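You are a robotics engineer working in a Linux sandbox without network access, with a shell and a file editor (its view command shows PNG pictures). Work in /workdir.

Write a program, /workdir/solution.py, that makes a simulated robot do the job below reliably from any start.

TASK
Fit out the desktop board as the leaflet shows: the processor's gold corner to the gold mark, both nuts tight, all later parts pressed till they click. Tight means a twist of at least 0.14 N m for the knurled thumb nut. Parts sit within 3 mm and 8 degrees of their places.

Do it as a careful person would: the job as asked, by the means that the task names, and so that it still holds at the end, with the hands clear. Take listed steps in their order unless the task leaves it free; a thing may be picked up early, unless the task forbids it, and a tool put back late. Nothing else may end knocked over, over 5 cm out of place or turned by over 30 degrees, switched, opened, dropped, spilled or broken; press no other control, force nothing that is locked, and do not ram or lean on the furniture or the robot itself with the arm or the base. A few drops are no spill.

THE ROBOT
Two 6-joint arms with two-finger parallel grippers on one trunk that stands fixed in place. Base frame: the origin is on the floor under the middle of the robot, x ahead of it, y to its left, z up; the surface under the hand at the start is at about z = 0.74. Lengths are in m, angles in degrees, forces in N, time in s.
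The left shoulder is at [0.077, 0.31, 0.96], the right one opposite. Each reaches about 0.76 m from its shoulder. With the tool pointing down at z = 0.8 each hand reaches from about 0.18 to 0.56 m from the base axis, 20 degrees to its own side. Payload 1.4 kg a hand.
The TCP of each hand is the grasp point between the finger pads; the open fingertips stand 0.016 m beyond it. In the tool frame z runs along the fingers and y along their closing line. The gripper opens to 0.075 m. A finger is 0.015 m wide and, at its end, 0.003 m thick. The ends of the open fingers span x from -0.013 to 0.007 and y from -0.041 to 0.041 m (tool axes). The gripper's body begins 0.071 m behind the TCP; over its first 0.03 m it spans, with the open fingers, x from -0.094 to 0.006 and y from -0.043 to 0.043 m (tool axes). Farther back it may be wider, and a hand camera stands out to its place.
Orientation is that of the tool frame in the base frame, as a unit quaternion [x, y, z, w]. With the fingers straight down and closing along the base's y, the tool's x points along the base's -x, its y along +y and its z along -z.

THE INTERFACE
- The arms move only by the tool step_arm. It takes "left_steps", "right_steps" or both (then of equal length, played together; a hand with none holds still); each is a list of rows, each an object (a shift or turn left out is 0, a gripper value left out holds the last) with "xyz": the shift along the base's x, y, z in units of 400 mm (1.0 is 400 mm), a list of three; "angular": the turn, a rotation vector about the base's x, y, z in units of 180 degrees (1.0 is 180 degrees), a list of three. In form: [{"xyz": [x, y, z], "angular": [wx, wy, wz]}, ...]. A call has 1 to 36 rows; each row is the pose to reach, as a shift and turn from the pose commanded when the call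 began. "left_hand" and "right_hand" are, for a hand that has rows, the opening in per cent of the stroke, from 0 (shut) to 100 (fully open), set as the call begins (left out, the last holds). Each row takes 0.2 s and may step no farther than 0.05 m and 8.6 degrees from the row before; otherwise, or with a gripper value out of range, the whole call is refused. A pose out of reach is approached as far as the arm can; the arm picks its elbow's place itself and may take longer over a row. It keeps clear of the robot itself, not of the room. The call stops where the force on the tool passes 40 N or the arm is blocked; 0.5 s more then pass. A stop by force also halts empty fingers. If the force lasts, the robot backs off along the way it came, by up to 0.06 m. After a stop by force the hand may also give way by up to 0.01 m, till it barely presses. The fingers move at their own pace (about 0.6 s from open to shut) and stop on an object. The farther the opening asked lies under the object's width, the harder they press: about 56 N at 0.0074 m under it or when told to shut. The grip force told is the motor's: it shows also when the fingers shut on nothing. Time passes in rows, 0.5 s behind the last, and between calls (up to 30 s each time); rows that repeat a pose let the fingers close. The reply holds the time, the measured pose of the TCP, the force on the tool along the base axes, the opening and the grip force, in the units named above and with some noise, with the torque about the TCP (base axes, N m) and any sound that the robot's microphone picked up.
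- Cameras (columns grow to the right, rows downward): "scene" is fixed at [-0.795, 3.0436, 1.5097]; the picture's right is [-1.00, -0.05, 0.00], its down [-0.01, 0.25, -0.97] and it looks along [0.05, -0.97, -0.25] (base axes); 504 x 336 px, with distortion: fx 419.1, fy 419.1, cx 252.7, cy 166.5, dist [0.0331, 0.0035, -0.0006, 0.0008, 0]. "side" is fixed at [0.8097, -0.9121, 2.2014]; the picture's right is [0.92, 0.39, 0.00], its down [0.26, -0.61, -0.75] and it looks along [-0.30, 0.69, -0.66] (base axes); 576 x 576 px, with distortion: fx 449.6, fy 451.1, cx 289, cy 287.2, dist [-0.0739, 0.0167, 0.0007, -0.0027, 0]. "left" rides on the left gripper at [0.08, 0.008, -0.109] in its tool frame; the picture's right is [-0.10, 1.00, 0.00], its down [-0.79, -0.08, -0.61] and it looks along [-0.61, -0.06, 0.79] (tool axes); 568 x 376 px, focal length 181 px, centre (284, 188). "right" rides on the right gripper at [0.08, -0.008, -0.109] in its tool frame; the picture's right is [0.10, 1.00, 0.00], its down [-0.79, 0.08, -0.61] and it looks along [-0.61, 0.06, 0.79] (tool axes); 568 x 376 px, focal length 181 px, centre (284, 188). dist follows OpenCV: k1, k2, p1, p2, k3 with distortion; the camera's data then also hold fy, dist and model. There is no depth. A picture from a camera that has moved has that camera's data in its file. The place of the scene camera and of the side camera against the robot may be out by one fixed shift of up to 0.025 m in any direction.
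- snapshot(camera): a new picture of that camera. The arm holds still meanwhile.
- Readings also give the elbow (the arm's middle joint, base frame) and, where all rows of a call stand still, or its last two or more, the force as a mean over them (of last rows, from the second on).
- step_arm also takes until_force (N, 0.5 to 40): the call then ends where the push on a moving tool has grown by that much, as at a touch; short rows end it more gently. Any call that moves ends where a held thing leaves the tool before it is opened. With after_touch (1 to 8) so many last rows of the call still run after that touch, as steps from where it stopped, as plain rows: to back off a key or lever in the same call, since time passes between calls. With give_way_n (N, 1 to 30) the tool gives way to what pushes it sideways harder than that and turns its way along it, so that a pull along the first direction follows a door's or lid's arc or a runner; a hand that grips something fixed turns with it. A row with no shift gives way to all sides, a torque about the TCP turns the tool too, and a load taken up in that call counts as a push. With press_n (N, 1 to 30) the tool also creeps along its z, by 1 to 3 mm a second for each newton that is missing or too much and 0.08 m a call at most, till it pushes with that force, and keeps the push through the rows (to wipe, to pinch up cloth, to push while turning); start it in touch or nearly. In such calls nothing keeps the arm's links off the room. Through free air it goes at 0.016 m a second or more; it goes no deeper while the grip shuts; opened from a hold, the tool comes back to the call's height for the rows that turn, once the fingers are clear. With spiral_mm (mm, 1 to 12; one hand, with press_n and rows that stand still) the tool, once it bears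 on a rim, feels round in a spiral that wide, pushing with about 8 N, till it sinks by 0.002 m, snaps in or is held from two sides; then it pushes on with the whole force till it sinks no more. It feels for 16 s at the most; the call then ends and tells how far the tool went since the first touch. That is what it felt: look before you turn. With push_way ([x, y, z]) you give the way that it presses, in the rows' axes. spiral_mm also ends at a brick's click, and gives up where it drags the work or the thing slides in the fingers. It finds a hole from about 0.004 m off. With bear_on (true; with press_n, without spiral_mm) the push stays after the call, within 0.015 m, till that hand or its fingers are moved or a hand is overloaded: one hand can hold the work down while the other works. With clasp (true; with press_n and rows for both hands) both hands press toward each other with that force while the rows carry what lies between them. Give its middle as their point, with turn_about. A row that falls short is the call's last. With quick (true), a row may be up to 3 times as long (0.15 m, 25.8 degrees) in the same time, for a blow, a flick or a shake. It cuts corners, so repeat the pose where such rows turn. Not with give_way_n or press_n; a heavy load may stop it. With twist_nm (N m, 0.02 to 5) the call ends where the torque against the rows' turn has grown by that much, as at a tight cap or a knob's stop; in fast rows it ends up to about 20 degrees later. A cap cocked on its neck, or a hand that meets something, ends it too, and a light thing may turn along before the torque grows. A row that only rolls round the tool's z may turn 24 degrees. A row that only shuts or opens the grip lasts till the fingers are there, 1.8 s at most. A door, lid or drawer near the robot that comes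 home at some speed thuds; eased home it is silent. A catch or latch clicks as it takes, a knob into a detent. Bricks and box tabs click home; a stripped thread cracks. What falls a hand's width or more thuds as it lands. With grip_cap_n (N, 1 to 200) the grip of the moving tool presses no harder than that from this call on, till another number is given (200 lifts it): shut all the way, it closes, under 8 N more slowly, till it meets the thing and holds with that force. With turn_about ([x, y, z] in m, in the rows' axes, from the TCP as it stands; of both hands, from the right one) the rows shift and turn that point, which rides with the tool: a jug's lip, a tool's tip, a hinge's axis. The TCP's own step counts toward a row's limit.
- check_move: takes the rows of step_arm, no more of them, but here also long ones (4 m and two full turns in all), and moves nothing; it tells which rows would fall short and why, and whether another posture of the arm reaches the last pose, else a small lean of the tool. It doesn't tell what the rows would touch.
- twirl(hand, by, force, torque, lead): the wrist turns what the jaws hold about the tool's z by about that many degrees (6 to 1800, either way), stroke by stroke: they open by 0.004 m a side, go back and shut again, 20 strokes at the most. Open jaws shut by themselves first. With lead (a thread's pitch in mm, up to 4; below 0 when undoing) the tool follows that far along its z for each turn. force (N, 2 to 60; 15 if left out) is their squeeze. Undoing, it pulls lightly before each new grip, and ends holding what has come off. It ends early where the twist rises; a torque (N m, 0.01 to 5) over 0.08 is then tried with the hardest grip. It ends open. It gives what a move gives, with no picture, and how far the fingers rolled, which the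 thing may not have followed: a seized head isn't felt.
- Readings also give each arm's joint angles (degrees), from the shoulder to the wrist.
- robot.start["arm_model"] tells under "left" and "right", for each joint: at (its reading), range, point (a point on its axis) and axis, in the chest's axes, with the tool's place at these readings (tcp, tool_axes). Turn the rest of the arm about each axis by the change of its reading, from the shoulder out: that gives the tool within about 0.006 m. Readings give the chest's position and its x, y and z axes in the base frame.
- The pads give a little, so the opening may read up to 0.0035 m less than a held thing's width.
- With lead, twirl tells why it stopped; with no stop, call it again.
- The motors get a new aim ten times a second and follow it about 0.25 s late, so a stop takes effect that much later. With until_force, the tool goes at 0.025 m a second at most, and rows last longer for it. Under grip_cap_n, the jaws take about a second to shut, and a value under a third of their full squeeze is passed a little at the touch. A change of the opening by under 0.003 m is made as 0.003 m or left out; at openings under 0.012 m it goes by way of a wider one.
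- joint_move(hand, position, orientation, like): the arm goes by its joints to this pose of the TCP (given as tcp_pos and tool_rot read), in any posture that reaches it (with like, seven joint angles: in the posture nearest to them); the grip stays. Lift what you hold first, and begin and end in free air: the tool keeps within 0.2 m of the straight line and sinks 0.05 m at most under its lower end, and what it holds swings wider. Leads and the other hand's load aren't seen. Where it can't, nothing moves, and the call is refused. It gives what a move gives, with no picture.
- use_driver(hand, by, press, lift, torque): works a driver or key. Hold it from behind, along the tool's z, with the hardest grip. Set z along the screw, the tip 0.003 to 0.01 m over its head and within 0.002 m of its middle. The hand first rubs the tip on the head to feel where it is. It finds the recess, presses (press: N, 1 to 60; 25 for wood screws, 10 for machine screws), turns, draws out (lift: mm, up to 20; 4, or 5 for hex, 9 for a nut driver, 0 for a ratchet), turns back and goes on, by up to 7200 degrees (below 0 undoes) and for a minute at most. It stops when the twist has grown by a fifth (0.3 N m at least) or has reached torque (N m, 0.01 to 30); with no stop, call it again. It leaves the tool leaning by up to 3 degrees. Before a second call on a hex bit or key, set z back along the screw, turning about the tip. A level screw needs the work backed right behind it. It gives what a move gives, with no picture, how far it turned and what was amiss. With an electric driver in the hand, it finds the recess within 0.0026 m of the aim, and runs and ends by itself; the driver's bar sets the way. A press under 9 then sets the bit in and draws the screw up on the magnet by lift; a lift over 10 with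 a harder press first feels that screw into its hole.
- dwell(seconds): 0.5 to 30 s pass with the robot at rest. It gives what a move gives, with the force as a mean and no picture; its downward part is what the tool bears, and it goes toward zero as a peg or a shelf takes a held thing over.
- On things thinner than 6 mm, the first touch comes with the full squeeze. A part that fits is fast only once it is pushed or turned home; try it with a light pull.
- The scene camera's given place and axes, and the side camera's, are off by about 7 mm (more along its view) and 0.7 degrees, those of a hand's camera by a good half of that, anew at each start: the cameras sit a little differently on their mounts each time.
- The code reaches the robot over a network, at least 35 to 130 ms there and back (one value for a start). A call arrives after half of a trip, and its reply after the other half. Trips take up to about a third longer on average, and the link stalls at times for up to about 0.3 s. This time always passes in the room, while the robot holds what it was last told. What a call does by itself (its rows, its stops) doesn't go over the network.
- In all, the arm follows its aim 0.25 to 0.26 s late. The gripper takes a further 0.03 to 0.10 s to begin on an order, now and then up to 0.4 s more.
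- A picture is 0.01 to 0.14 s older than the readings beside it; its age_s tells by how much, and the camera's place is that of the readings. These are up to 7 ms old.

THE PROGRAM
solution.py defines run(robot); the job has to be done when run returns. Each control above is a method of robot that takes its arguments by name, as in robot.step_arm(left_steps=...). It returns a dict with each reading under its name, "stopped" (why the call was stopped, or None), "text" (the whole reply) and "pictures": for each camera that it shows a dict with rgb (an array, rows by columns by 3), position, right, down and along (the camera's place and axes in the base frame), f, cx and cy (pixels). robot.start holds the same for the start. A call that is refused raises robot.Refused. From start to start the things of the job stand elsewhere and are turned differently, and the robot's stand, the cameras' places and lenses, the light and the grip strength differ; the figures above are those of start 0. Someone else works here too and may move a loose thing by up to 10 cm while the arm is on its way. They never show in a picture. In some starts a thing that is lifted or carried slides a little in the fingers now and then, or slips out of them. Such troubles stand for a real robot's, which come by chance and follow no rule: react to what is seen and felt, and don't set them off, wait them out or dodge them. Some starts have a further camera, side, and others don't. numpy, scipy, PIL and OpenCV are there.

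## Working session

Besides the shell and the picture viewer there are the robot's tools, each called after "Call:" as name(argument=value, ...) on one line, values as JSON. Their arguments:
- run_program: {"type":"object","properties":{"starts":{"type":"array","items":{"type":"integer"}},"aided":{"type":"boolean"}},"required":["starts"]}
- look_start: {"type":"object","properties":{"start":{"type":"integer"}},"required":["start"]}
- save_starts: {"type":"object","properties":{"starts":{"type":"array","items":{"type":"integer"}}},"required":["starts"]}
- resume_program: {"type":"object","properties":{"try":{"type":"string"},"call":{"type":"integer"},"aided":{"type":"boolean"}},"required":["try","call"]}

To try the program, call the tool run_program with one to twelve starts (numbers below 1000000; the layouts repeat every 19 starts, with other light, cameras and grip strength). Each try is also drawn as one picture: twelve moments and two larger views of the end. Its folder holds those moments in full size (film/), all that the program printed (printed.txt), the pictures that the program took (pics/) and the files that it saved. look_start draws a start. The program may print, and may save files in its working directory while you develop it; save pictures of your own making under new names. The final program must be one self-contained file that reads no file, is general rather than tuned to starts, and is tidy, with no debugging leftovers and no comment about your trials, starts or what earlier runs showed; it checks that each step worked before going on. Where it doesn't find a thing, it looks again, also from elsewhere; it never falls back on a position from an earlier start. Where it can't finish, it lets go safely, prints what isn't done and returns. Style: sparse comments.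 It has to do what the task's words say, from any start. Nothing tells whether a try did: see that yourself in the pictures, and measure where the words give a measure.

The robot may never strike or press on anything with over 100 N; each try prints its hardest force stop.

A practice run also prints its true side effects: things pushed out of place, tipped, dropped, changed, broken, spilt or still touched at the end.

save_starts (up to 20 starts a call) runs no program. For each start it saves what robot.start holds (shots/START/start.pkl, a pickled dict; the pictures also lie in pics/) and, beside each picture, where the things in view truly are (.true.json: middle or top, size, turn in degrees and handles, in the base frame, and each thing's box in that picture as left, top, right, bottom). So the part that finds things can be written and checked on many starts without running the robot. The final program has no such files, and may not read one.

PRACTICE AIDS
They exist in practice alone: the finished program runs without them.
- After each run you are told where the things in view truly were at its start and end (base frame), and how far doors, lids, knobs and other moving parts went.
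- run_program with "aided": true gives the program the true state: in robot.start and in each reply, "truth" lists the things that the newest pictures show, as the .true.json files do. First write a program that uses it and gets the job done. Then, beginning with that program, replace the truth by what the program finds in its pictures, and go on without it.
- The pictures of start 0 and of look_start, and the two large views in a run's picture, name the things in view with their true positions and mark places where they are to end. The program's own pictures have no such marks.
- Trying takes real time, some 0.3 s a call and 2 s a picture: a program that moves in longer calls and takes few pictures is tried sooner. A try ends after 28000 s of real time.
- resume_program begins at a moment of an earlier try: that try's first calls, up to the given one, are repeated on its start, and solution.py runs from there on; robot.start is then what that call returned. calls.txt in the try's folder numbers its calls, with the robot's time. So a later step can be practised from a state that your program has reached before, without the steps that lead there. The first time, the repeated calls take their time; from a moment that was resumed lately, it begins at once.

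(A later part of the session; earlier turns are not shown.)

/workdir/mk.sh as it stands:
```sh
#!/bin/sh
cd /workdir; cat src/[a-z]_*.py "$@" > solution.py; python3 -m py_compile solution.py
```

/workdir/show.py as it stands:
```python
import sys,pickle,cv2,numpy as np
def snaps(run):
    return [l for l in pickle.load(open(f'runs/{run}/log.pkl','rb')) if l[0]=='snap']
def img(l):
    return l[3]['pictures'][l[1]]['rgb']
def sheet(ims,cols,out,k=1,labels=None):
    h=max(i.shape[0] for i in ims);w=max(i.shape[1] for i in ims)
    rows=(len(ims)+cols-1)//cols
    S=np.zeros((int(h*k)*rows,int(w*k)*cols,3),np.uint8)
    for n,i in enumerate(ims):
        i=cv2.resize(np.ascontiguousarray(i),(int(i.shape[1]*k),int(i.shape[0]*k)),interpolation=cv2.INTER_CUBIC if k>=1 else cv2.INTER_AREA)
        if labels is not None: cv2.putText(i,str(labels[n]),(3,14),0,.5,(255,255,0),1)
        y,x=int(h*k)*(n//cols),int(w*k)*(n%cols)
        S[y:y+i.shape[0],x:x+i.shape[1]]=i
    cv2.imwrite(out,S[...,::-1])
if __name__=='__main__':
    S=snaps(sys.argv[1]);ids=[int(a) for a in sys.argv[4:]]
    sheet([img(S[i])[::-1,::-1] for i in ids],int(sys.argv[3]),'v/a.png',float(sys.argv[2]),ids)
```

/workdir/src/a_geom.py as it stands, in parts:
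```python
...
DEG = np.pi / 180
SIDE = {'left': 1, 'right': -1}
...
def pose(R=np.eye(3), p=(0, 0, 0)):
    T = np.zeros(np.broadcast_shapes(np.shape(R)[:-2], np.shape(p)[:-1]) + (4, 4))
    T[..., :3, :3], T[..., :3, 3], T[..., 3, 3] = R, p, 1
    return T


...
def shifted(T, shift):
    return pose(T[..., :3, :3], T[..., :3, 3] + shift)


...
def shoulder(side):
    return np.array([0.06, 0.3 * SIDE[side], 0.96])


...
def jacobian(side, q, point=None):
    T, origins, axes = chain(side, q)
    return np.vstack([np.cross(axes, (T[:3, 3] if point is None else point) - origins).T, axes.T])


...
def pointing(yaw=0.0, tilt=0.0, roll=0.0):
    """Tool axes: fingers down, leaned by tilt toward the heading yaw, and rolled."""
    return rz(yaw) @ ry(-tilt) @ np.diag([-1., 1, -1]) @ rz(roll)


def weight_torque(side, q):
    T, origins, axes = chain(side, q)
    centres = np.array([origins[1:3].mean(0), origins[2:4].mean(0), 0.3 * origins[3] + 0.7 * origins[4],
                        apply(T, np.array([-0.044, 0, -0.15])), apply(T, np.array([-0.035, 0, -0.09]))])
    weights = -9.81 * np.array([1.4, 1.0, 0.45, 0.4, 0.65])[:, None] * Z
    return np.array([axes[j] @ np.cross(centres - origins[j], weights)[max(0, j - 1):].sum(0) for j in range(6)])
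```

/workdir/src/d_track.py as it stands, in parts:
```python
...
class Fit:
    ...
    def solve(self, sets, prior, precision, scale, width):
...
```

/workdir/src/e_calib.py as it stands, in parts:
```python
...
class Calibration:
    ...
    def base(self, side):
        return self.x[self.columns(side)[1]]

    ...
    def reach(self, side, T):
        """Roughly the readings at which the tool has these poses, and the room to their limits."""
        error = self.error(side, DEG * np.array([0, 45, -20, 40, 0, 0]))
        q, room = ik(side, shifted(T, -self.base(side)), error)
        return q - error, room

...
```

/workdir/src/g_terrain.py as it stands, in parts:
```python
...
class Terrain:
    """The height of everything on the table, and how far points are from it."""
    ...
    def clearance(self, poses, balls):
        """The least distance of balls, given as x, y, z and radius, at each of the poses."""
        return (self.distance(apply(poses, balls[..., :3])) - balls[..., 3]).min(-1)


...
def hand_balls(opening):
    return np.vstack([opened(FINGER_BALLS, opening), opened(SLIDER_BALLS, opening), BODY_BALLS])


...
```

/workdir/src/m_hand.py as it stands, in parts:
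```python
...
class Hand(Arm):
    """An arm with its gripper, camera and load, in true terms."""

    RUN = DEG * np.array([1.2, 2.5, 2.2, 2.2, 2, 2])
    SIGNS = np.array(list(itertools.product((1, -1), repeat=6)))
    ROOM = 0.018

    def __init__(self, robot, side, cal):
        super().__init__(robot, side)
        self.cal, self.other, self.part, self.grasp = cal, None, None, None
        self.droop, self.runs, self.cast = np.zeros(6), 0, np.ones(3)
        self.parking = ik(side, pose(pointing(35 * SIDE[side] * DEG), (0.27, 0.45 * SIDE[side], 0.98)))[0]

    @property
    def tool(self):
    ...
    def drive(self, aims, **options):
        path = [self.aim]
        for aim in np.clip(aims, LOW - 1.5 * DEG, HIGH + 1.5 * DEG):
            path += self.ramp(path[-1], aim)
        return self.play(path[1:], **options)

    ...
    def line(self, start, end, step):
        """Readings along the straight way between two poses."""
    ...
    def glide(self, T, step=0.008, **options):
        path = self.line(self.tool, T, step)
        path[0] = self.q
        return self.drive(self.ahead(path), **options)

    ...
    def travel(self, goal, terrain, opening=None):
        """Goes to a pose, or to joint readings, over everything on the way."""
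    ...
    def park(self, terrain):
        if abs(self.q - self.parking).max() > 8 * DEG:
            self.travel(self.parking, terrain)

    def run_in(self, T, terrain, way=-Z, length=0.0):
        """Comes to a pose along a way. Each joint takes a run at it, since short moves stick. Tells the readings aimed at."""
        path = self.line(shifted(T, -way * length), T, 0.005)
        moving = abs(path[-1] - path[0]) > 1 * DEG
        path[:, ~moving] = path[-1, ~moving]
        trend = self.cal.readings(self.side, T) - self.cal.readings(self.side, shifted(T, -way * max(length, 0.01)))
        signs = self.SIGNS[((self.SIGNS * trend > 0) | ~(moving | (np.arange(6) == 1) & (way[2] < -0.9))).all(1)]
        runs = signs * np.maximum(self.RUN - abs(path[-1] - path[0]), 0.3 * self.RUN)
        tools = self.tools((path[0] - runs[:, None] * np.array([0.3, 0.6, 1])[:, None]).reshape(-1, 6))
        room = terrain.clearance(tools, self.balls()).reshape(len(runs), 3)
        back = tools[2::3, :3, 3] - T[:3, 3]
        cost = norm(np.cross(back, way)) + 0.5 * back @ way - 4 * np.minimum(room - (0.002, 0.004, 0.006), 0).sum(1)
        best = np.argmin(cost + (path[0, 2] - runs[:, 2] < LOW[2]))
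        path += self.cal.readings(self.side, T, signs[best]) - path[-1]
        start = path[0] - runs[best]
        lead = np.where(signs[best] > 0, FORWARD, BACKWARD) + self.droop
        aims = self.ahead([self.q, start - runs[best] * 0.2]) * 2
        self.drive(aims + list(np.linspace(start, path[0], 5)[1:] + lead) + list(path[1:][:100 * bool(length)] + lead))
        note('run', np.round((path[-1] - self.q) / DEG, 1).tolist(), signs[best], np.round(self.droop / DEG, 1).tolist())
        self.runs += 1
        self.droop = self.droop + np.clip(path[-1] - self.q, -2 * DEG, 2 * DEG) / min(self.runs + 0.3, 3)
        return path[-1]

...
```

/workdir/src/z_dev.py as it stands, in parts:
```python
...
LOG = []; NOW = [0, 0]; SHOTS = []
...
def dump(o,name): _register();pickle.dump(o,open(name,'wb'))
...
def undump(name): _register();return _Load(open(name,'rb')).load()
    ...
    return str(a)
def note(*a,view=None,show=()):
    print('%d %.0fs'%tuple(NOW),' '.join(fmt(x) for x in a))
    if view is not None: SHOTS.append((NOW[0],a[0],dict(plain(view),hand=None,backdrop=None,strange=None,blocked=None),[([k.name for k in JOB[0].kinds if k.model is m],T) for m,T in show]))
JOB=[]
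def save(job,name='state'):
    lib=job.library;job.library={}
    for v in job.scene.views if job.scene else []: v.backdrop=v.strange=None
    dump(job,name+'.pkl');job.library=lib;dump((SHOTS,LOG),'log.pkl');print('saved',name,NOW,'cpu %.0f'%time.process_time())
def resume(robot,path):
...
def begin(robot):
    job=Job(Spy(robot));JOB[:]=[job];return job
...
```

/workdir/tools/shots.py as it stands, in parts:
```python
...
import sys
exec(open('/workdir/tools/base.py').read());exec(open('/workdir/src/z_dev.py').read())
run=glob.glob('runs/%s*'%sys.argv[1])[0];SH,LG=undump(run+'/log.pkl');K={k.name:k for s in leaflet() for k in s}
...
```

```bash
cd /workdir
python3 - <<'E'
s=open('src/m_hand.py').read()
s=s.replace("path = self.line(shifted(T, -way * length), T, 0.005)","path = self.line(shifted(T, -way * length), T, self.STEP)")
s=s.replace("np.linspace(start, path[0], 5)[1:]","np.linspace(start, path[0], self.ROWS + 1)[1:]")
s=s.replace("    ROOM = 0.018\n","    ROOM, STEP, ROWS = 0.018, 0.005, 4\n")
s=s.replace("        note('run', np.round((path[-1] - self.q) / DEG, 1).tolist(), signs[best], np.round(self.droop / DEG, 1).tolist())\n","        note('run', self.side, path[-1], self.q, signs[best], self.aim, path[-1] - path[0], self.STEP, self.ROWS, self.part and self.part.kind.name)\n")
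open('src/m_hand.py','w').write(s)
s=open('src/z_dev.py').read()
s=s.replace("def note(*a,view=None,show=()):\n","RUNS=[]\ndef note(*a,view=None,show=()):\n    if a[0]=='run': return RUNS.append(a[1:])\n")
s=s.replace("dump((SHOTS,LOG),'log.pkl');","dump((SHOTS,LOG),'log.pkl');dump(RUNS,'runs.pkl');")
open('src/z_dev.py','w').write(s)
E
cat > x9.py <<'E'
def run(robot):
    job=begin(robot);rng=np.random.default_rng(int(robot.start['right_tcp_pos'][0]*1e4+robot.start['left_tcp_pos'][1]*1e5));ter=Terrain([],0.83)
    job.hands['left'].drive([job.hands['left'].parking])
    try:
      for side in ('right','left'):
        hand=job.hands[side];s=SIDE[side];n=0
        while n<14:
            p=np.array([rng.uniform(.3,.7),s*rng.uniform(-.1,.42),.86]);rad=np.arctan2(*(p-shoulder(side))[1::-1])
            T=pose(pointing(rad+rng.uniform(-40,40)*DEG,rng.uniform(-5,48)*DEG,rng.uniform(-90,90)*DEG),p)
            if min(job.cal.reach(side,T)[1],job.cal.reach(side,shifted(T,.05*Z))[1])<4*DEG or ter.clearance(T[None],hand_balls(.075))[0]<.012: continue
            n+=1;hand.travel(shifted(T,.045*Z),ter)
            for k in rng.permutation(6):
                L,hand.STEP,hand.ROWS=[(.024,.005,4),(.024,.0081,3),(.024,.0121,2),(0,.005,4),(0,.005,2),(0,.005,1)][k]
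                hand.droop=np.zeros(6);hand.run_in(T,ter,-Z,L);hand.droop=np.zeros(6)
                if L: hand.glide(shifted(T,.035*Z),.012)
        hand.park(ter)
    finally: save(job)
E
./mk.sh x9.py
```

```text
(no output)
```

Call:
run_program(starts=[1,2,3])

```text
start 1: the program ran to its end; ended at 531 s after 283 calls; force stops 0; side effects: none; picture: runs/025_start1/film.png
truly, at the start (base frame, m): desktop processor middle [0.404, -0.282, 0.756], turned -93.0 degrees; socket frame middle [0.404, -0.409, 0.757], turned -93.0 degrees; finned cooler middle [0.572, -0.335, 0.757], turned -87.0 degrees; knurled thumb nut middle [0.698, -0.263, 0.752], turned -160.0 degrees; knurled thumb nut middle [0.363, -0.155, 0.752], turned -63.0 degrees; cooler fan middle [0.742, -0.361, 0.747], turned 123.0 degrees; red memory stick middle [0.428, 0.293, 0.763], turned -93.0 degrees; red memory stick middle [0.425, 0.248, 0.763], turned -93.0 degrees; stick drive middle [0.483, -0.302, 0.755], turned -93.0 degrees; drive heat sink middle [0.48, -0.412, 0.758], turned -93.0 degrees; long heat sink middle [0.585, -0.241, 0.747], turned 30.0 degrees; long heat sink middle [0.362, -0.002, 0.747], turned -30.0 degrees; square heat sink middle [0.573, 0.325, 0.75], turned 84.0 degrees; twin fan video card middle [0.635, 0.201, 0.781], turned -93.0 degrees; fast network card middle [0.443, 0.335, 0.747], turned -175.0 degrees; wireless module middle [0.353, -0.077, 0.744], turned -29.0 degrees
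truly, at the end (base frame, m): desktop processor middle [0.404, -0.282, 0.756], turned -93.0 degrees; socket frame middle [0.404, -0.409, 0.757], turned -93.0 degrees; finned cooler middle [0.572, -0.335, 0.757], turned -87.0 degrees; knurled thumb nut middle [0.698, -0.263, 0.752], turned -160.0 degrees; knurled thumb nut middle [0.363, -0.155, 0.752], turned -63.0 degrees; cooler fan middle [0.742, -0.361, 0.747], turned 123.0 degrees; red memory stick middle [0.428, 0.293, 0.763], turned -93.0 degrees; red memory stick middle [0.425, 0.248, 0.763], turned -93.0 degrees; stick drive middle [0.483, -0.302, 0.755], turned -93.0 degrees; drive heat sink middle [0.48, -0.412, 0.758], turned -93.0 degrees; long heat sink middle [0.585, -0.241, 0.747], turned 30.0 degrees; long heat sink middle [0.362, -0.002, 0.747], turned -30.0 degrees; square heat sink middle [0.573, 0.325, 0.75], turned 84.0 degrees; twin fan video card middle [0.635, 0.201, 0.781], turned -93.0 degrees; fast network card middle [0.443, 0.335, 0.747], turned -175.0 degrees; wireless module middle [0.353, -0.077, 0.744], turned -29.0 degrees
saved state [283, 530.5] cpu 5

start 2: the program ran to its end; ended at 548 s after 283 calls; force stops 0; side effects: none; picture: runs/025_start2/film.png
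truly, at the start (base frame, m): desktop processor middle [0.405, -0.244, 0.756], turned -87.0 degrees; socket frame middle [0.419, -0.37, 0.757], turned -87.0 degrees; finned cooler middle [0.639, -0.194, 0.757], turned 88.0 degrees; knurled thumb nut middle [0.666, 0.084, 0.752], turned 16.0 degrees; knurled thumb nut middle [0.603, -0.347, 0.752], turned 35.0 degrees; cooler fan middle [0.778, -0.393, 0.747], turned -141.0 degrees; red memory stick middle [0.397, 0.346, 0.763], turned -89.0 degrees; red memory stick middle [0.398, 0.3, 0.763], turned -89.0 degrees; stick drive middle [0.486, -0.256, 0.755], turned -87.0 degrees; drive heat sink middle [0.495, -0.365, 0.758], turned -87.0 degrees; long heat sink middle [0.637, -0.406, 0.747], turned 20.0 degrees; long heat sink middle [0.282, 0.268, 0.747], turned 92.0 degrees; square heat sink middle [0.609, 0.147, 0.75], turned -164.0 degrees; twin fan video card middle [0.611, 0.271, 0.781], turned -89.0 degrees; fast network card middle [0.47, 0.263, 0.753], turned -13.0 degrees; wireless module middle [0.321, 0.066, 0.744], turned -88.0 degrees
truly, at the end (base frame, m): desktop processor middle [0.405, -0.244, 0.756], turned -87.0 degrees; socket frame middle [0.419, -0.37, 0.757], turned -87.0 degrees; finned cooler middle [0.639, -0.194, 0.757], turned 88.0 degrees; knurled thumb nut middle [0.666, 0.084, 0.752], turned 16.0 degrees; knurled thumb nut middle [0.603, -0.347, 0.752], turned 35.0 degrees; cooler fan middle [0.778, -0.393, 0.747], turned -141.0 degrees; red memory stick middle [0.397, 0.346, 0.763], turned -89.0 degrees; red memory stick middle [0.398, 0.3, 0.763], turned -89.0 degrees; stick drive middle [0.486, -0.256, 0.755], turned -87.0 degrees; drive heat sink middle [0.495, -0.365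, 0.758], turned -87.0 degrees; long heat sink middle [0.637, -0.406, 0.747], turned 20.0 degrees; long heat sink middle [0.282, 0.268, 0.747], turned 92.0 degrees; square heat sink middle [0.609, 0.147, 0.75], turned -164.0 degrees; twin fan video card middle [0.611, 0.271, 0.781], turned -89.0 degrees; fast network card middle [0.47, 0.263, 0.753], turned -13.0 degrees; wireless module middle [0.321, 0.066, 0.744], turned -88.0 degrees
saved state [283, 548.1] cpu 5

start 3: the program ran to its end; ended at 535 s after 283 calls; force stops 0; side effects: none; picture: runs/025_start3/film.png
truly, at the start (base frame, m): desktop processor middle [0.337, -0.31, 0.756], turned -89.0 degrees; socket frame middle [0.346, -0.437, 0.757], turned -89.0 degrees; finned cooler middle [0.541, -0.313, 0.757], turned -93.0 degrees; knurled thumb nut middle [0.713, -0.474, 0.752], turned -158.0 degrees; knurled thumb nut middle [0.613, -0.233, 0.752], turned 138.0 degrees; cooler fan middle [0.683, -0.307, 0.747], turned -86.0 degrees; red memory stick middle [0.386, 0.301, 0.763], turned -91.0 degrees; red memory stick middle [0.385, 0.255, 0.763], turned -91.0 degrees; stick drive middle [0.417, -0.325, 0.755], turned -89.0 degrees; drive heat sink middle [0.422, -0.435, 0.758], turned -89.0 degrees; long heat sink middle [0.519, -0.443, 0.747], turned 168.0 degrees; long heat sink middle [0.336, -0.034, 0.747], turned 72.0 degrees; twin fan video card middle [0.597, 0.219, 0.781], turned -91.0 degrees; fast network card middle [0.326, 0.056, 0.745], turned -162.0 degrees; wireless module middle [0.462, 0.12, 0.749], turned -34.0 degrees; security module middle [0.296, 0.108, 0.746], turned 150.0 degrees
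truly, at the end (base frame, m): desktop processor middle [0.337, -0.31, 0.756], turned -89.0 degrees; socket frame middle [0.346, -0.437, 0.757], turned -89.0 degrees; finned cooler middle [0.541, -0.313, 0.757], turned -93.0 degrees; knurled thumb nut middle [0.713, -0.474, 0.752], turned -158.0 degrees; knurled thumb nut middle [0.613, -0.233, 0.752], turned 138.0 degrees; cooler fan middle [0.683, -0.307, 0.747], turned -86.0 degrees; red memory stick middle [0.386, 0.301, 0.763], turned -91.0 degrees; red memory stick middle [0.385, 0.255, 0.763], turned -91.0 degrees; stick drive middle [0.417, -0.325, 0.755], turned -89.0 degrees; drive heat sink middle [0.422, -0.435, 0.758], turned -89.0 degrees; long heat sink middle [0.519, -0.443, 0.747], turned 168.0 degrees; long heat sink middle [0.336, -0.034, 0.747], turned 72.0 degrees; twin fan video card middle [0.597, 0.219, 0.781], turned -91.0 degrees; fast network card middle [0.326, 0.056, 0.745], turned -162.0 degrees; wireless module middle [0.462, 0.12, 0.749], turned -34.0 degrees; security module middle [0.296, 0.108, 0.746], turned 150.0 degrees
saved state [283, 534.8] cpu 4
```

```bash
cd /workdir; cat > t61.py <<'E'
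exec(open('/workdir/tools/base.py').read());exec(open('/workdir/src/z_dev.py').read())
R=[]
for i,d in enumerate(sorted(glob.glob('runs/025*'))): R+=[(i,)+r for r in undump(d+'/runs.pkl')]
arm=np.array([r[0]*2+(r[1]=='left') for r in R]);tg=np.array([r[2] for r in R]);q=np.array([r[3] for r in R]);sg=np.array([r[4] for r in R]);aim=np.array([r[5] for r in R]);mv=np.array([r[6] for r in R])
prof=np.array([r[8]+10*(abs(r[6]).max()>0) for r in R]);W=np.array([weight_torque(r[1],r[3]) for r in R]);J=np.array([jacobian(r[1],r[3])[:3] for r in R])
lag=(aim-q)/DEG
for p in sorted(set(prof)):
    m=prof==p;res=np.zeros((m.sum(),6));print('profile',p,m.sum())
    for j in range(6):
        A=np.c_[sg[m,j],np.ones(m.sum()),sg[m,j]*abs(W[m,j]),W[m,j]]
        c=np.linalg.solve(A.T@A+.01*np.eye(4),A.T@lag[m,j]);res[:,j]=lag[m,j]-A@c
        per=np.array([res[(arm[m]==a),j]@sg[m,j][arm[m]==a]/(arm[m]==a).sum() for a in range(6)])
        if p in(2,12,14,4): print('  j',j+1,c,'sd %.2f'%res[:,j].std(),'raw %.2f'%((tg-q)[m,j]/DEG).std(),'per arm',per,'n+',(sg[m,j]>0).sum())
    e=np.einsum('nij,nj->ni',J[m],res*DEG)*1e3;e0=np.einsum('nij,nj->ni',J[m],(tg-q)[m])*1e3
    print('  cart sd',e.std(0),'raw',np.sqrt((e0**2).mean(0)),'joint sd',res.std(0))
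E
python3 t61.py
```

```text
profile 1 84
  cart sd [1.5  1.02 1.8 ] raw [3.55 1.57 4.31] joint sd [0.16 0.34 0.42 0.3  0.17 0.22]
profile 2 84
  j 1 [ 0.43 -0.02 -0.35  0.16] sd 0.17 raw 0.19 per arm [ 0.08 -0.04 -0.03 -0.06  0.05 -0.01] n+ 38
  j 2 [0.26 0.26 0.02 0.02] sd 0.30 raw 0.31 per arm [ 0.13 -0.12  0.06 -0.01 -0.16  0.1 ] n+ 84
  j 3 [-0.39 -0.39  0.15  0.15] sd 0.40 raw 0.41 per arm [-0.17  0.02 -0.08  0.03  0.1   0.1 ] n+ 84
  j 4 [ 0.53 -0.53  0.37 -0.35] sd 0.22 raw 0.31 per arm [ 0.03 -0.02 -0.16  0.01  0.08  0.05] n+ 0
  j 5 [ 0.9   0.02  0.97 -0.96] sd 0.14 raw 0.15 per arm [ 0.08 -0.03 -0.03 -0.03  0.05 -0.04] n+ 46
  j 6 [ 0.87 -0.01  0.11  0.1 ] sd 0.18 raw 0.19 per arm [-0.14  0.12 -0.01  0.05 -0.04  0.02] n+ 43
  cart sd [1.37 1.21 1.14] raw [3.15 1.83 3.94] joint sd [0.17 0.3  0.4  0.22 0.14 0.18]
profile 4 84
  j 1 [ 0.44  0.01 -0.41 -0.12] sd 0.12 raw 0.15 per arm [ 0.05 -0.06 -0.02 -0.06  0.09  0.01] n+ 38
  j 2 [0.23 0.23 0.04 0.04] sd 0.21 raw 0.25 per arm [ 0.   -0.12  0.07  0.05 -0.05  0.04] n+ 84
  j 3 [0.09 0.09 0.06 0.06] sd 0.29 raw 0.29 per arm [ 0.05  0.07 -0.14 -0.03  0.05 -0.  ] n+ 84
  j 4 [ 0.42 -0.42  0.03 -0.36] sd 0.22 raw 0.25 per arm [ 0.07  0.04 -0.2  -0.03  0.13 -0.02] n+ 0
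  j 5 [ 0.74  0.    0.72 -0.94] sd 0.12 raw 0.20 per arm [ 0.1  -0.01 -0.04 -0.07  0.02  0.  ] n+ 46
  j 6 [0.73 0.02 0.23 0.04] sd 0.13 raw 0.16 per arm [-0.1   0.1  -0.04  0.05 -0.08  0.06] n+ 43
  cart sd [0.7  0.67 0.77] raw [1.32 1.28 2.4 ] joint sd [0.12 0.21 0.29 0.22 0.12 0.13]
profile 12 84
  j 1 [ 0.38 -0.01 -0.59 -0.04] sd 0.12 raw 0.13 per arm [-0.06 -0.06  0.   -0.02  0.02  0.11] n+ 38
  j 2 [0.18 0.18 0.04 0.04] sd 0.21 raw 0.26 per arm [ 0.02 -0.1   0.08 -0.08 -0.07  0.16] n+ 84
  j 3 [ 0.47  0.47 -0.02 -0.02] sd 0.34 raw 0.34 per arm [ 0.02  0.07 -0.12  0.07  0.15 -0.19] n+ 84
  j 4 [ 0.69 -0.69  0.28 -0.24] sd 0.30 raw 0.33 per arm [-0.01  0.07 -0.2  -0.01  0.28 -0.11] n+ 0
  j 5 [ 0.61  0.01  0.77 -0.77] sd 0.13 raw 0.32 per arm [ 0.04  0.   -0.04 -0.08  0.04  0.05] n+ 46
  j 6 [ 0.59  0.01  0.07 -0.26] sd 0.16 raw 0.28 per arm [-0.06  0.04 -0.    0.04 -0.   -0.02] n+ 43
  cart sd [0.96 0.77 0.9 ] raw [3.42 1.86 2.82] joint sd [0.12 0.21 0.34 0.3  0.13 0.16]
profile 13 84
  cart sd [0.93 0.63 0.87] raw [2.37 1.78 2.37] joint sd [0.1  0.21 0.32 0.25 0.12 0.13]
profile 14 84
  j 1 [ 0.38 -0.02 -0.5  -0.03] sd 0.09 raw 0.10 per arm [-0.01 -0.03  0.    0.01  0.01  0.02] n+ 38
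  j 2 [0.31 0.31 0.03 0.03] sd 0.19 raw 0.21 per arm [-0.01 -0.04  0.05 -0.1  -0.08  0.18] n+ 84
  j 3 [-0.08 -0.08  0.1   0.1 ] sd 0.28 raw 0.28 per arm [ 0.06  0.01 -0.1   0.2   0.01 -0.16] n+ 84
  j 4 [ 0.49 -0.49  0.4  -0.1 ] sd 0.22 raw 0.26 per arm [ 0.09  0.02 -0.17  0.13  0.02 -0.09] n+ 0
  j 5 [ 0.57  0.04  0.35 -0.3 ] sd 0.12 raw 0.36 per arm [ 0.04 -0.01 -0.03 -0.02  0.05 -0.02] n+ 46
  j 6 [ 0.54  0.02 -0.17  0.35] sd 0.15 raw 0.32 per arm [-0.09  0.03 -0.06  0.07  0.02  0.03] n+ 43
  cart sd [0.71 0.53 0.71] raw [1.51 1.46 2.33] joint sd [0.09 0.19 0.28 0.22 0.12 0.15]
```

```bash
cd /workdir; python3 - <<'E'
s=open('x9.py').read()
s=s.replace("while n<14","while n<24")
s=s.replace("""            for k in rng.permutation(6):
                L,hand.STEP,hand.ROWS=[(.024,.005,4),(.024,.0081,3),(.024,.0121,2),(0,.005,4),(0,.005,2),(0,.005,1)][k]
                hand.droop=np.zeros(6);hand.run_in(T,ter,-Z,L);hand.droop=np.zeros(6)
""","""            for k in rng.permutation(8):
                L,hand.STEP,hand.ROWS=[(.024,.005,4),(.024,.003,6),(.024,.002,8),(0,.005,4),(0,.005,6),(0,.005,9),(0,.005,5),(0,.005,5)][k]
                hand.SIGNS=Hand.SIGNS if k<6 else np.array([rng.choice([1,-1],6)])
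                hand.droop=np.zeros(6);hand.run_in(T,ter,-Z if k<6 else X,L);hand.droop=np.zeros(6)
""")
open('x9.py','w').write(s)
E
./mk.sh x9.py
```

```text
(no output)
```

Call:
run_program(starts=[4,5])

```text
start 4: the program ran to its end; ended at 1493 s after 579 calls; force stops 0; side effects: none; picture: runs/026_start4/film.png
truly, at the start (base frame, m): desktop processor middle [0.328, -0.268, 0.756], turned -91.0 degrees; socket frame middle [0.334, -0.395, 0.757], turned -91.0 degrees; finned cooler middle [0.517, -0.298, 0.757], turned -89.0 degrees; knurled thumb nut middle [0.361, -0.086, 0.752], turned 55.0 degrees; knurled thumb nut middle [0.429, -0.184, 0.752], turned -23.0 degrees; cooler fan middle [0.607, -0.365, 0.747], turned 58.0 degrees; red memory stick middle [0.388, 0.341, 0.763], turned -90.0 degrees; red memory stick middle [0.388, 0.295, 0.763], turned -90.0 degrees; stick drive middle [0.408, -0.284, 0.755], turned -91.0 degrees; drive heat sink middle [0.41, -0.394, 0.758], turned -91.0 degrees; long heat sink middle [0.634, -0.234, 0.747], turned 174.0 degrees; long heat sink middle [0.29, 0.264, 0.75], turned -82.0 degrees; square heat sink middle [0.497, 0.352, 0.752], turned -13.0 degrees; clock cell middle [0.542, 0.179, 0.755], turned -90.0 degrees; twin fan video card middle [0.601, 0.261, 0.781], turned -90.0 degrees; fast network card middle [0.321, 0.142, 0.745], turned -165.0 degrees
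truly, at the end (base frame, m): desktop processor middle [0.328, -0.268, 0.756], turned -91.0 degrees; socket frame middle [0.334, -0.395, 0.757], turned -91.0 degrees; finned cooler middle [0.517, -0.298, 0.757], turned -89.0 degrees; knurled thumb nut middle [0.361, -0.086, 0.752], turned 55.0 degrees; knurled thumb nut middle [0.429, -0.184, 0.752], turned -23.0 degrees; cooler fan middle [0.607, -0.365, 0.747], turned 58.0 degrees; red memory stick middle [0.388, 0.341, 0.763], turned -90.0 degrees; red memory stick middle [0.388, 0.295, 0.763], turned -90.0 degrees; stick drive middle [0.408, -0.284, 0.755], turned -91.0 degrees; drive heat sink middle [0.41, -0.394, 0.758], turned -91.0 degrees; long heat sink middle [0.634, -0.234, 0.747], turned 174.0 degrees; long heat sink middle [0.29, 0.264, 0.75], turned -82.0 degrees; square heat sink middle [0.497, 0.352, 0.752], turned -13.0 degrees; clock cell middle [0.542, 0.179, 0.755], turned -90.0 degrees; twin fan video card middle [0.601, 0.261, 0.781], turned -90.0 degrees; fast network card middle [0.321, 0.142, 0.745], turned -165.0 degrees
saved state [579, 1492.6] cpu 9

start 5: the program ran to its end; ended at 1540 s after 579 calls; force stops 0; side effects: none; picture: runs/026_start5/film.png
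truly, at the start (base frame, m): desktop processor middle [0.42, -0.32, 0.756], turned -103.0 degrees; socket frame middle [0.398, -0.445, 0.757], turned -103.0 degrees; finned cooler middle [0.59, -0.433, 0.757], turned 91.0 degrees; knurled thumb nut middle [0.641, -0.228, 0.752], turned 175.0 degrees; knurled thumb nut middle [0.509, -0.238, 0.752], turned -97.0 degrees; cooler fan middle [0.656, -0.292, 0.747], turned 92.0 degrees; red memory stick middle [0.438, 0.294, 0.763], turned -95.0 degrees; red memory stick middle [0.434, 0.248, 0.763], turned -95.0 degrees; stick drive middle [0.495, -0.353, 0.755], turned -103.0 degrees; drive heat sink middle [0.472, -0.461, 0.758], turned -103.0 degrees; long heat sink middle [0.73, -0.439, 0.747], turned -24.0 degrees; long heat sink middle [0.349, 0.17, 0.752], turned 102.0 degrees; square heat sink middle [0.602, 0.283, 0.752], turned -18.0 degrees; twin fan video card middle [0.643, 0.197, 0.781], turned -95.0 degrees; fast network card middle [0.365, -0.031, 0.745], turned 127.0 degrees; wireless module middle [0.529, 0.22, 0.749], turned 138.0 degrees
truly, at the end (base frame, m): desktop processor middle [0.42, -0.32, 0.756], turned -103.0 degrees; socket frame middle [0.398, -0.445, 0.757], turned -103.0 degrees; finned cooler middle [0.59, -0.433, 0.757], turned 91.0 degrees; knurled thumb nut middle [0.641, -0.228, 0.752], turned 175.0 degrees; knurled thumb nut middle [0.509, -0.238, 0.752], turned -97.0 degrees; cooler fan middle [0.656, -0.292, 0.747], turned 92.0 degrees; red memory stick middle [0.438, 0.294, 0.763], turned -95.0 degrees; red memory stick middle [0.434, 0.248, 0.763], turned -95.0 degrees; stick drive middle [0.495, -0.353, 0.755], turned -103.0 degrees; drive heat sink middle [0.472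, -0.461, 0.758], turned -103.0 degrees; long heat sink middle [0.73, -0.439, 0.747], turned -24.0 degrees; long heat sink middle [0.349, 0.17, 0.752], turned 102.0 degrees; square heat sink middle [0.602, 0.283, 0.752], turned -18.0 degrees; twin fan video card middle [0.643, 0.197, 0.781], turned -95.0 degrees; fast network card middle [0.365, -0.031, 0.745], turned 127.0 degrees; security module middle [0.397, -0.098, 0.744], turned -141.0 degrees
saved state [579, 1539.5] cpu 9
```

```bash
cd /workdir; sed -i "s/runs\/025\*/runs\/026*/; s/if p in(2,12,14,4)/if p in(5,)/; s/range(6)\])$/range(4)])/" t61.py; python3 t61.py
```

```text
profile 4 96
  cart sd [0.68 0.62 0.53] raw [1.2  1.35 2.1 ] joint sd [0.12 0.17 0.27 0.21 0.12 0.13]
profile 5 192
  j 1 [ 0.41 -0.   -0.38 -0.33] sd 0.12 raw 0.13 per arm [-0.03  0.09 -0.03 -0.03] n+ 97
  j 2 [ 0.49 -0.06  0.1  -0.01] sd 0.16 raw 0.31 per arm [-0.03  0.02 -0.05  0.07] n+ 94
  j 3 [ 0.32  0.33  0.13 -0.11] sd 0.27 raw 0.27 per arm [-0.01  0.04  0.03 -0.07] n+ 94
  j 4 [ 0.74 -0.02  0.46 -0.05] sd 0.20 raw 0.25 per arm [ 0.06 -0.03 -0.07  0.04] n+ 101
  j 5 [ 0.65  0.01  1.05 -0.85] sd 0.12 raw 0.26 per arm [-0.04  0.02  0.05 -0.02] n+ 84
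  j 6 [ 0.74 -0.03 -0.42  0.04] sd 0.13 raw 0.16 per arm [-0.07  0.07 -0.01  0.  ] n+ 91
  cart sd [0.83 0.73 0.78] raw [1.52 1.19 1.98] joint sd [0.12 0.16 0.27 0.2  0.12 0.13]
profile 6 96
  cart sd [0.66 0.66 0.69] raw [1.11 1.43 2.23] joint sd [0.13 0.16 0.25 0.2  0.12 0.15]
profile 9 96
  cart sd [0.61 0.63 0.68] raw [1.01 1.45 2.23] joint sd [0.12 0.19 0.23 0.21 0.12 0.14]
profile 14 96
  cart sd [0.89 0.65 0.89] raw [1.62 1.54 2.27] joint sd [0.12 0.19 0.33 0.23 0.12 0.15]
profile 16 96
  cart sd [0.78 0.5  0.92] raw [1.16 1.29 2.25] joint sd [0.1  0.19 0.31 0.24 0.13 0.14]
profile 18 96
  cart sd [0.63 0.54 0.94] raw [1.02 1.3  2.29] joint sd [0.1  0.19 0.28 0.24 0.12 0.12]
```

```bash
cd /workdir; cat > t62.py <<'E'
exec(open('/workdir/tools/base.py').read());exec(open('/workdir/src/z_dev.py').read())
R=[]
for i,d in enumerate(sorted(glob.glob('runs/02[56]*'))): R+=[(i,)+r for r in undump(d+'/runs.pkl') if r[7]>=4]
arm=np.array([r[0]*2+(r[1]=='left') for r in R]);q=np.array([r[3] for r in R]);sg=np.array([r[4] for r in R]);aim=np.array([r[5] for r in R]);mv=np.array([r[6] for r in R])
W=np.array([weight_torque(r[1],r[3]) for r in R]);J=np.array([jacobian(r[1],r[3])[:3] for r in R])*DEG*1e3
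lag=(aim-q)/DEG;print(W.mean(0),W.std(0),len(R));L=abs(mv).max(1)>0
def go(feats,name):
    F=np.stack(feats,-1);n=F.shape[-1]
    A=np.zeros((len(R),6,6*n))
    for j in range(6): A[:,j,j*n:j*n+n]=F[:,j]
    M=np.concatenate([J,np.tile(np.eye(6)*2,(len(R),1,1))],1);AA=(M@A).reshape(-1,6*n);b=(M@lag[...,None]).ravel()
    c=np.linalg.solve(AA.T@AA+3*np.eye(6*n),AA.T@b);res=lag-A@c;e=(J@res[...,None])[...,0]
    print(name,'cart',e[~L].std(0),e[L].std(0),'joint',res.std(0));print(c.reshape(6,n).T.round(3).tolist())
    return res,e
o=np.ones_like(W)
go([sg,o],'const');res,e=go([sg,sg*abs(W)],'load');go([sg,sg*abs(W),o,W],'full');go([sg,sg*abs(W),o,W,sg*np.minimum(abs(mv)/DEG,3)],'moving')
print(np.array([(res[arm==a]*sg[arm==a]).mean(0) for a in range(10)]))
print(np.array([e[arm==a].mean(0) for a in range(10)]).T)
E
python3 t62.py
```

```text
[ 0.    8.49  4.77  0.17 -0.   -0.  ] [0.07 1.92 0.28 0.3  0.05 0.  ] 936
const cart [0.84 0.77 1.26] [0.92 0.7  1.12] joint [0.12 0.23 0.29 0.27 0.15 0.17]
[[0.378, 1.312, 0.895, 0.796, 0.64, 0.649], [-0.005, -0.139, -0.228, -0.021, 0.012, -0.002]]
load cart [1.04 0.76 1.26] [0.75 0.61 0.92] joint [0.12 0.22 0.31 0.25 0.15 0.17]
[[0.414, 0.403, 0.301, 0.789, 0.655, 0.68], [-0.446, 0.083, 0.098, 0.391, -0.16, 0.019]]
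full cart [0.68 0.67 0.65] [0.73 0.59 0.88] joint [0.12 0.19 0.29 0.25 0.15 0.17]
[[0.409, 0.415, 0.429, 0.728, 0.623, 0.656], [-0.371, 0.098, 0.099, 0.304, 0.462, 0.003], [-0.008, 0.102, -0.305, -0.035, 0.019, 0.002], [-0.368, -0.028, 0.025, -0.165, -0.916, 0.009]]
moving cart [0.67 0.67 0.65] [0.73 0.59 0.85] joint [0.12 0.19 0.29 0.25 0.15 0.17]
[[0.409, 0.392, 0.426, 0.712, 0.623, 0.655], [-0.372, 0.1, 0.1, 0.313, 0.443, 0.002], [-0.008, 0.066, -0.277, -0.017, 0.019, 0.002], [-0.369, -0.025, 0.019, -0.159, -0.912, 0.007], [0.0, 0.025, -0.001, 0.025, 0.0, 0.0]]
[[ 0.01 -0.05  0.07  0.21  0.08 -0.14]
 [-0.05 -0.11  0.05  0.15  0.02  0.03]
 [-0.01  0.03 -0.11 -0.05 -0.01 -0.09]
 [-0.03 -0.07  0.1   0.18 -0.02  0.02]
 [ 0.05 -0.09  0.03  0.19  0.07 -0.07]
 [ 0.01  0.08 -0.07  0.08  0.02  0.01]
 [-0.07 -0.01  0.14  0.11 -0.07 -0.13]
 [ 0.08  0.15 -0.07 -0.1   0.03  0.06]
 [-0.02  0.01  0.05 -0.1   0.04 -0.  ]
 [-0.04  0.09 -0.1  -0.06 -0.04 -0.  ]]
[[ 0.39  0.62  0.36  0.3   0.73  0.67  0.16  0.9   0.27  0.8 ]
 [ 0.05 -0.   -0.07 -0.22  0.36  0.2  -0.01  0.28 -0.5  -0.22]
 [ 0.1   0.49  0.34  0.11  0.5  -0.12  0.22  0.54  0.61  1.08]]
```

```bash
cd /workdir; sed -i "s/^go(\[sg,o\].*/res,e=go([sg,sg*abs(W)*(0,1,1,1,0,0),W*(0,1,1,1,1,0)],'w')/; /^print(np.array/d" t62.py; python3 t62.py; cat src/h_find.py | sed -n 1,200p
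```

```text
[ 0.    8.49  4.77  0.17 -0.   -0.  ] [0.07 1.92 0.28 0.3  0.05 0.  ] 936
w cart [0.68 0.7  0.65] [0.73 0.63 0.89] joint [0.12 0.19 0.29 0.25 0.15 0.17]
[[0.379, 0.485, 0.278, 0.752, 0.64, 0.66], [0.0, 0.091, 0.131, 0.291, 0.0, 0.0], [0.0, -0.016, -0.041, -0.148, -1.019, 0.0]]


# ---------------------------------------------------------------- finding things

def tones(rgb):
    """Brightness and two colour differences, all logarithmic."""
    return np.log(np.asarray(rgb, np.float32) + 12) @ np.float32([[1 / 3, 1, 0], [1 / 3, -1, -1], [1 / 3, 0, 1]])


def likeness(seen, colour, light=0.3, gloss=0.25, noise=0.05):
    """The log-likelihood of tones for a surface of this colour."""
    tone = tones(colour)
    chroma = norm(tone[1:])
    sd = np.array([light, noise + gloss * chroma, noise + 0.05 * chroma])
    whiten = (rx(np.arctan2(tone[2], tone[1])) / sd).astype(np.float32)
    miss = (seen - tone) @ whiten
    return -0.5 * np.einsum('...i,...i', miss, miss)


def outline_mask(camera, bodies, margin=0):
    """The pixels that convex bodies cover, each given by its corners."""
    mask = np.zeros((HEIGHT, WIDTH), np.uint8)
    for corners in bodies:
        if ((corners - camera[:3, 3]) @ camera[:3, 2]).max() > 0.004:
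            cv2.fillConvexPoly(mask, cv2.convexHull(np.round(project(camera, corners) * 4).astype(np.int32)), 1, shift=2)
    return cv2.dilate(mask, np.ones((2 * margin + 1,) * 2))


def bodies_of(things):
    return [apply(T, corners) for model, T in things for corners in model.hulls]


def balance(view, cast, board):
    """Sets the view's gain so that the mat, the pads and the table have their usual colours."""
    v, u = np.mgrid[2:HEIGHT:5, 2:WIDTH:5].reshape(2, -1)
    sight = rays(view.camera, np.c_[u, v].astype(float))
    ground = view.camera[:3, 3] + sight * ((TABLE_Z - view.camera[2, 3]) / np.minimum(sight[:, 2], -1e-6))[:, None]
    ground = abs(apply(inv(board), ground)[:, :2])
    usable = (ground < (0.21, 0.4)).all(1) & (ground > 0.135).any(1) & (view.blocked[v, u] == 0)
    pixels, gain = view.pixels[v[usable], u[usable]].astype(np.float32), cast
    for gloss in (0.3, 0.2, 0.15) if len(pixels) else ():
        fits = np.array([likeness(tones(pixels / gain), colour, 0.4, gloss) for colour in GROUNDS])
        ratios = (pixels / GROUNDS[fits.argmax(0)])[fits.max(0) > -3]
        if len(ratios) > 150:
            light = ratios.mean(1, keepdims=True)
            gain = np.median(ratios / light, 0) * np.percentile(light, 60)
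    view.gain = np.float32(gain)


def strangeness(view, zones):
    """How unlike the ground each pixel is, from 0 to 1. zones: where the mat, a pad and the bare table may show."""
    image = blur(view.crop((0, 0, WIDTH, HEIGHT)), 0.5)
    seen, light = tones(image), image.mean(2)
    strange = np.ones((HEIGHT, WIDTH), np.float32)
    for zone, colour, tolerance in zip(zones, GROUNDS, (0.12, 0.1, 0.14)):
        near = np.float32(zone & (likeness(seen, colour, 0.3, 0.12, 0.04) > -3.5))[..., None]
        sums = blur(shrink(np.dstack([image * near, near]), 8), 2.5) + 0.01 * np.append(colour, np.float32(1))
        ground = cv2.resize(sums[..., :3] / sums[..., 3:], (WIDTH, HEIGHT))
        ratio = light / ground.mean(2)
        hue = norm(image - ground * ratio[..., None]) / (light + 15) / tolerance - 0.5
        unlike = np.maximum(hue, np.maximum((0.62 - ratio) / 0.24, (ratio - 1.3) / 0.4))
        np.minimum(strange, np.maximum(unlike, 0), out=strange, where=zone)
    return strange


class Votes:
    """For the pixels of a window, how well they go with a colour: 1 if so, -1 if they show the ground."""

    def __init__(self, view, frame, hidden):
        part = np.s_[frame[1]:frame[3], frame[0]:frame[2]]
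        self.seen, self.strange = tones(blur(view.crop(frame), 0.6)), view.strange[part]
        self.open = np.float32(hidden[part] == 0)

    def of(self, colour):
        light = np.interp(np.mean(colour), (50, 170), (0.55, 0.35))
        alike = np.clip(1.3 + likeness(self.seen, np.multiply(colour, 0.85), light, 0.3, 0.1) / 4, -0.6, 1)
        return (self.strange * (alike + 1) - 1) * self.open


class Skin:
    """Points spread over a model's outside, with the area, direction and colour of each."""

    def __init__(self, model):
        size = model.high - model.low
        pitch = np.sqrt((size * np.roll(size, 1)).sum() / 130)
        frame = (WIDTH // 2 - 16, HEIGHT // 2 - 16, WIDTH // 2 + 16, HEIGHT // 2 + 16)
        pixels = np.stack(np.meshgrid(np.arange(frame[0], frame[2]), np.arange(frame[1], frame[3])), -1).astype(float)
        points, normals, colours = [], [], []
        for R in [np.eye(3), rx(np.pi)] + [turn(axis, s * np.pi / 2) for axis in (0, 1) for s in (1, -1)]:
            camera = pose(R @ rz(0.4), model.middle - R[:, 2] * (pitch * FOCAL + size @ abs(R[:, 2]) / 2))
            _, face, near, _ = render([(model, np.eye(4))], camera, frame, 1)
            points.append(camera[:3, 3] + rays(camera, pixels[face > 0]) / near[face > 0][:, None])
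            normals.append(np.tile(-R[:, 2] * pitch ** 2, (len(points[-1]), 1)))
            colours.append(model.colours[face[face > 0] - 1])
        self.points, self.normals = np.vstack(points), np.vstack(normals)
        self.palette, self.shades = np.unique(np.vstack(colours), axis=0, return_inverse=True)
        self.shades = self.shades.ravel()
        self.main = self.palette[np.bincount(self.shades, np.exp(self.normals[:, 2] / pitch ** 2)).argmax()]


class Match:
    """Rates poses of one model near a place by the colours in a few views."""

    def __init__(self, skin, views, place, radius, hidden):
        self.skin, self.sheets = skin, []
        for view in views:
            frame = window(view.camera, place + radius * np.array(list(itertools.product((-1, 1), (-1, 1), (-0.4, 0.6)))), 2)
            if min(frame[2] - frame[0], frame[3] - frame[1]) > 4:
                votes = Votes(view, frame, hidden(view))
                sheets = [blur(votes.of(colour), 0.6) for colour in skin.palette] + [votes.open]
                self.sheets.append((view.camera, frame, np.pad(sheets, ((0, 0), (1, 1), (1, 1))), sharpness(view, place)))

    def rate(self, poses, scale=1.0):
        """The area that agrees less the area that doesn't, and the whole area in sight."""
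        middle = self.skin.points.mean(0)
        points = middle + scale * (self.skin.points - middle)
        score, area, weight = np.zeros(len(poses)), np.zeros(len(poses)), 1e-9
        for camera, frame, sheets, worth in self.sheets:
            M = (inv(camera) @ poses).astype(np.float32)
            local = M[:, :3, :3] @ np.float32(points.T) + M[:, :3, 3:]
            depth = np.maximum(local[:, 2], 0.004)
            u, v = [np.clip(local[:, k] / depth * FOCAL + np.float32(CENTRE[k] - frame[k] + 1.5), 0,
                            sheets.shape[2 - k] - 1).astype(np.int32) for k in (0, 1)]
            eye = apply(inv(M), np.zeros((1, 3)))[:, 0] - middle
            facing = np.maximum(np.float32(eye / norm(eye)[:, None]) @ np.float32(self.skin.normals.T), 0) * scale ** 2
            score += worth * (facing * sheets[self.skin.shades, v, u]).sum(1)
            area += worth * (facing * sheets[-1, v, u]).sum(1)
            weight += worth
        return score / weight, area / weight

    def climb(self, poses, step, angle):
        """Moves each pose over the table to where it rates best."""
        steps = np.vstack([np.zeros(4), np.eye(4), -np.eye(4)])
        for size in (1, 1, 1, 0.5, 0.5, 0.25):
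            tries = pose(rz(steps[:, 3] * angle * size) @ poses[:, None, :3, :3], 0 * X)
            centres = apply(poses, self.skin.points.mean(0, keepdims=True)) + steps[:, :3] * (1, 1, 0) * step * size
            tries[..., :3, 3] = centres - tries[..., :3, :3] @ self.skin.points.mean(0)
            score = self.rate(tries.reshape(-1, 4, 4))[0].reshape(len(poses), -1)
            poses = tries[np.arange(len(poses)), score.argmax(1)]
        return poses, score.max(1)


def sharpness(view, points):
    """Pixels to the square millimetre of ground."""
    sight = points - view.camera[:3, 3]
    depth = sight @ view.camera[:3, 2]
    return np.where(depth > 0.02, np.maximum(-sight[..., 2], 0) * (FOCAL * MM) ** 2 / np.maximum(depth, 0.02) ** 3, 0) * (
        depth / norm(sight)) ** 3


def clearest(views, place, radius, hidden, most):
    """The views that show a place best, and wholly."""
    probes = place + radius * np.array(list(itertools.product((-0.8, 0, 0.8), (-0.8, 0, 0.8), (0, 0.4))))
    worth = np.array([sharpness(v, place) * in_sight(v, probes, hidden(v)).mean() ** 4 for v in views])
    return [views[k] for k in np.argsort(-worth)[:most] if worth[k] > 0.1 * worth.max()]


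def in_sight(view, points, hidden):
    u, v = np.moveaxis(np.round(project(view.camera, points)).astype(int), -1, 0)
    inside = (u > 1) & (u < WIDTH - 2) & (v > 1) & (v < HEIGHT - 2) & ((points - view.camera[:3, 3]) @ view.camera[:3, 2] > 0.01)
    return inside & (hidden[np.where(inside, v, 0), np.where(inside, u, 0)] == 0)


class Chart:
    """Pictures laid flat on a level, for a top view of the table."""

    PITCH, SHAPE = 2 * Terrain.PITCH, (Terrain.SHAPE[0] // 2, Terrain.SHAPE[1] // 2)

    def __init__(self, views, level, hidden):
        cells = np.stack(np.indices(self.SHAPE), -1)
        self.points = np.dstack([Terrain.CORNER + cells * self.PITCH, np.full(self.SHAPE, level)]).astype(np.float32)
        self.views, self.pixels = views, [project(v.camera, self.points).astype(np.float32) for v in views]
        self.worth = [np.float32(sharpness(v, self.points) * in_sight(v, self.points, hidden(v))) for v in views]
        self.seen = np.max(self.worth, 0)

    def blend(self, images, masks=None):
        total, weight = 0, 1e-3
        for k, (image, pixels, worth) in enumerate(zip(images, self.pixels, self.worth)):
            worth = worth if masks is None else worth * (sample(masks[k], pixels) == 0)
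            total, weight = total + worth * sample(image, pixels), weight + worth
        return total / weight


def morph(mask, operation, size):
    return cv2.morphologyEx(mask.astype(np.uint8), operation, np.ones((int(size / Chart.PITCH) | 1,) * 2)) > 0


def best_place(chart, votes, yaws, boxes):
    """The pose at which rectangles, each with its x and y bounds and a weight, cover the most votes."""
    half, found = int(norm(abs(np.array([b[:2] for b in boxes])).max(2)).max() / chart.PITCH) + 2, []
    for yaw in yaws:
        kernel = np.zeros((2 * half + 1,) * 2, np.float32)
        for (a, b), (c, d), weight in boxes:
            corners = np.array([(a, c), (b, c), (b, d), (a, d)]) @ rz(yaw)[1::-1, :2].T / chart.PITCH + half
            cv2.fillConvexPoly(kernel, np.round(corners * 16).astype(np.int32), weight, shift=4)
        _, best, _, at = cv2.minMaxLoc(cv2.filter2D(np.float32(votes), -1, kernel, borderType=cv2.BORDER_CONSTANT))
        found.append((best / abs(kernel).sum(), pose(rz(yaw), np.r_[chart.points[at[::-1]][:2], TABLE_Z])))
    return max(found, key=lambda f: f[0])[1]
```

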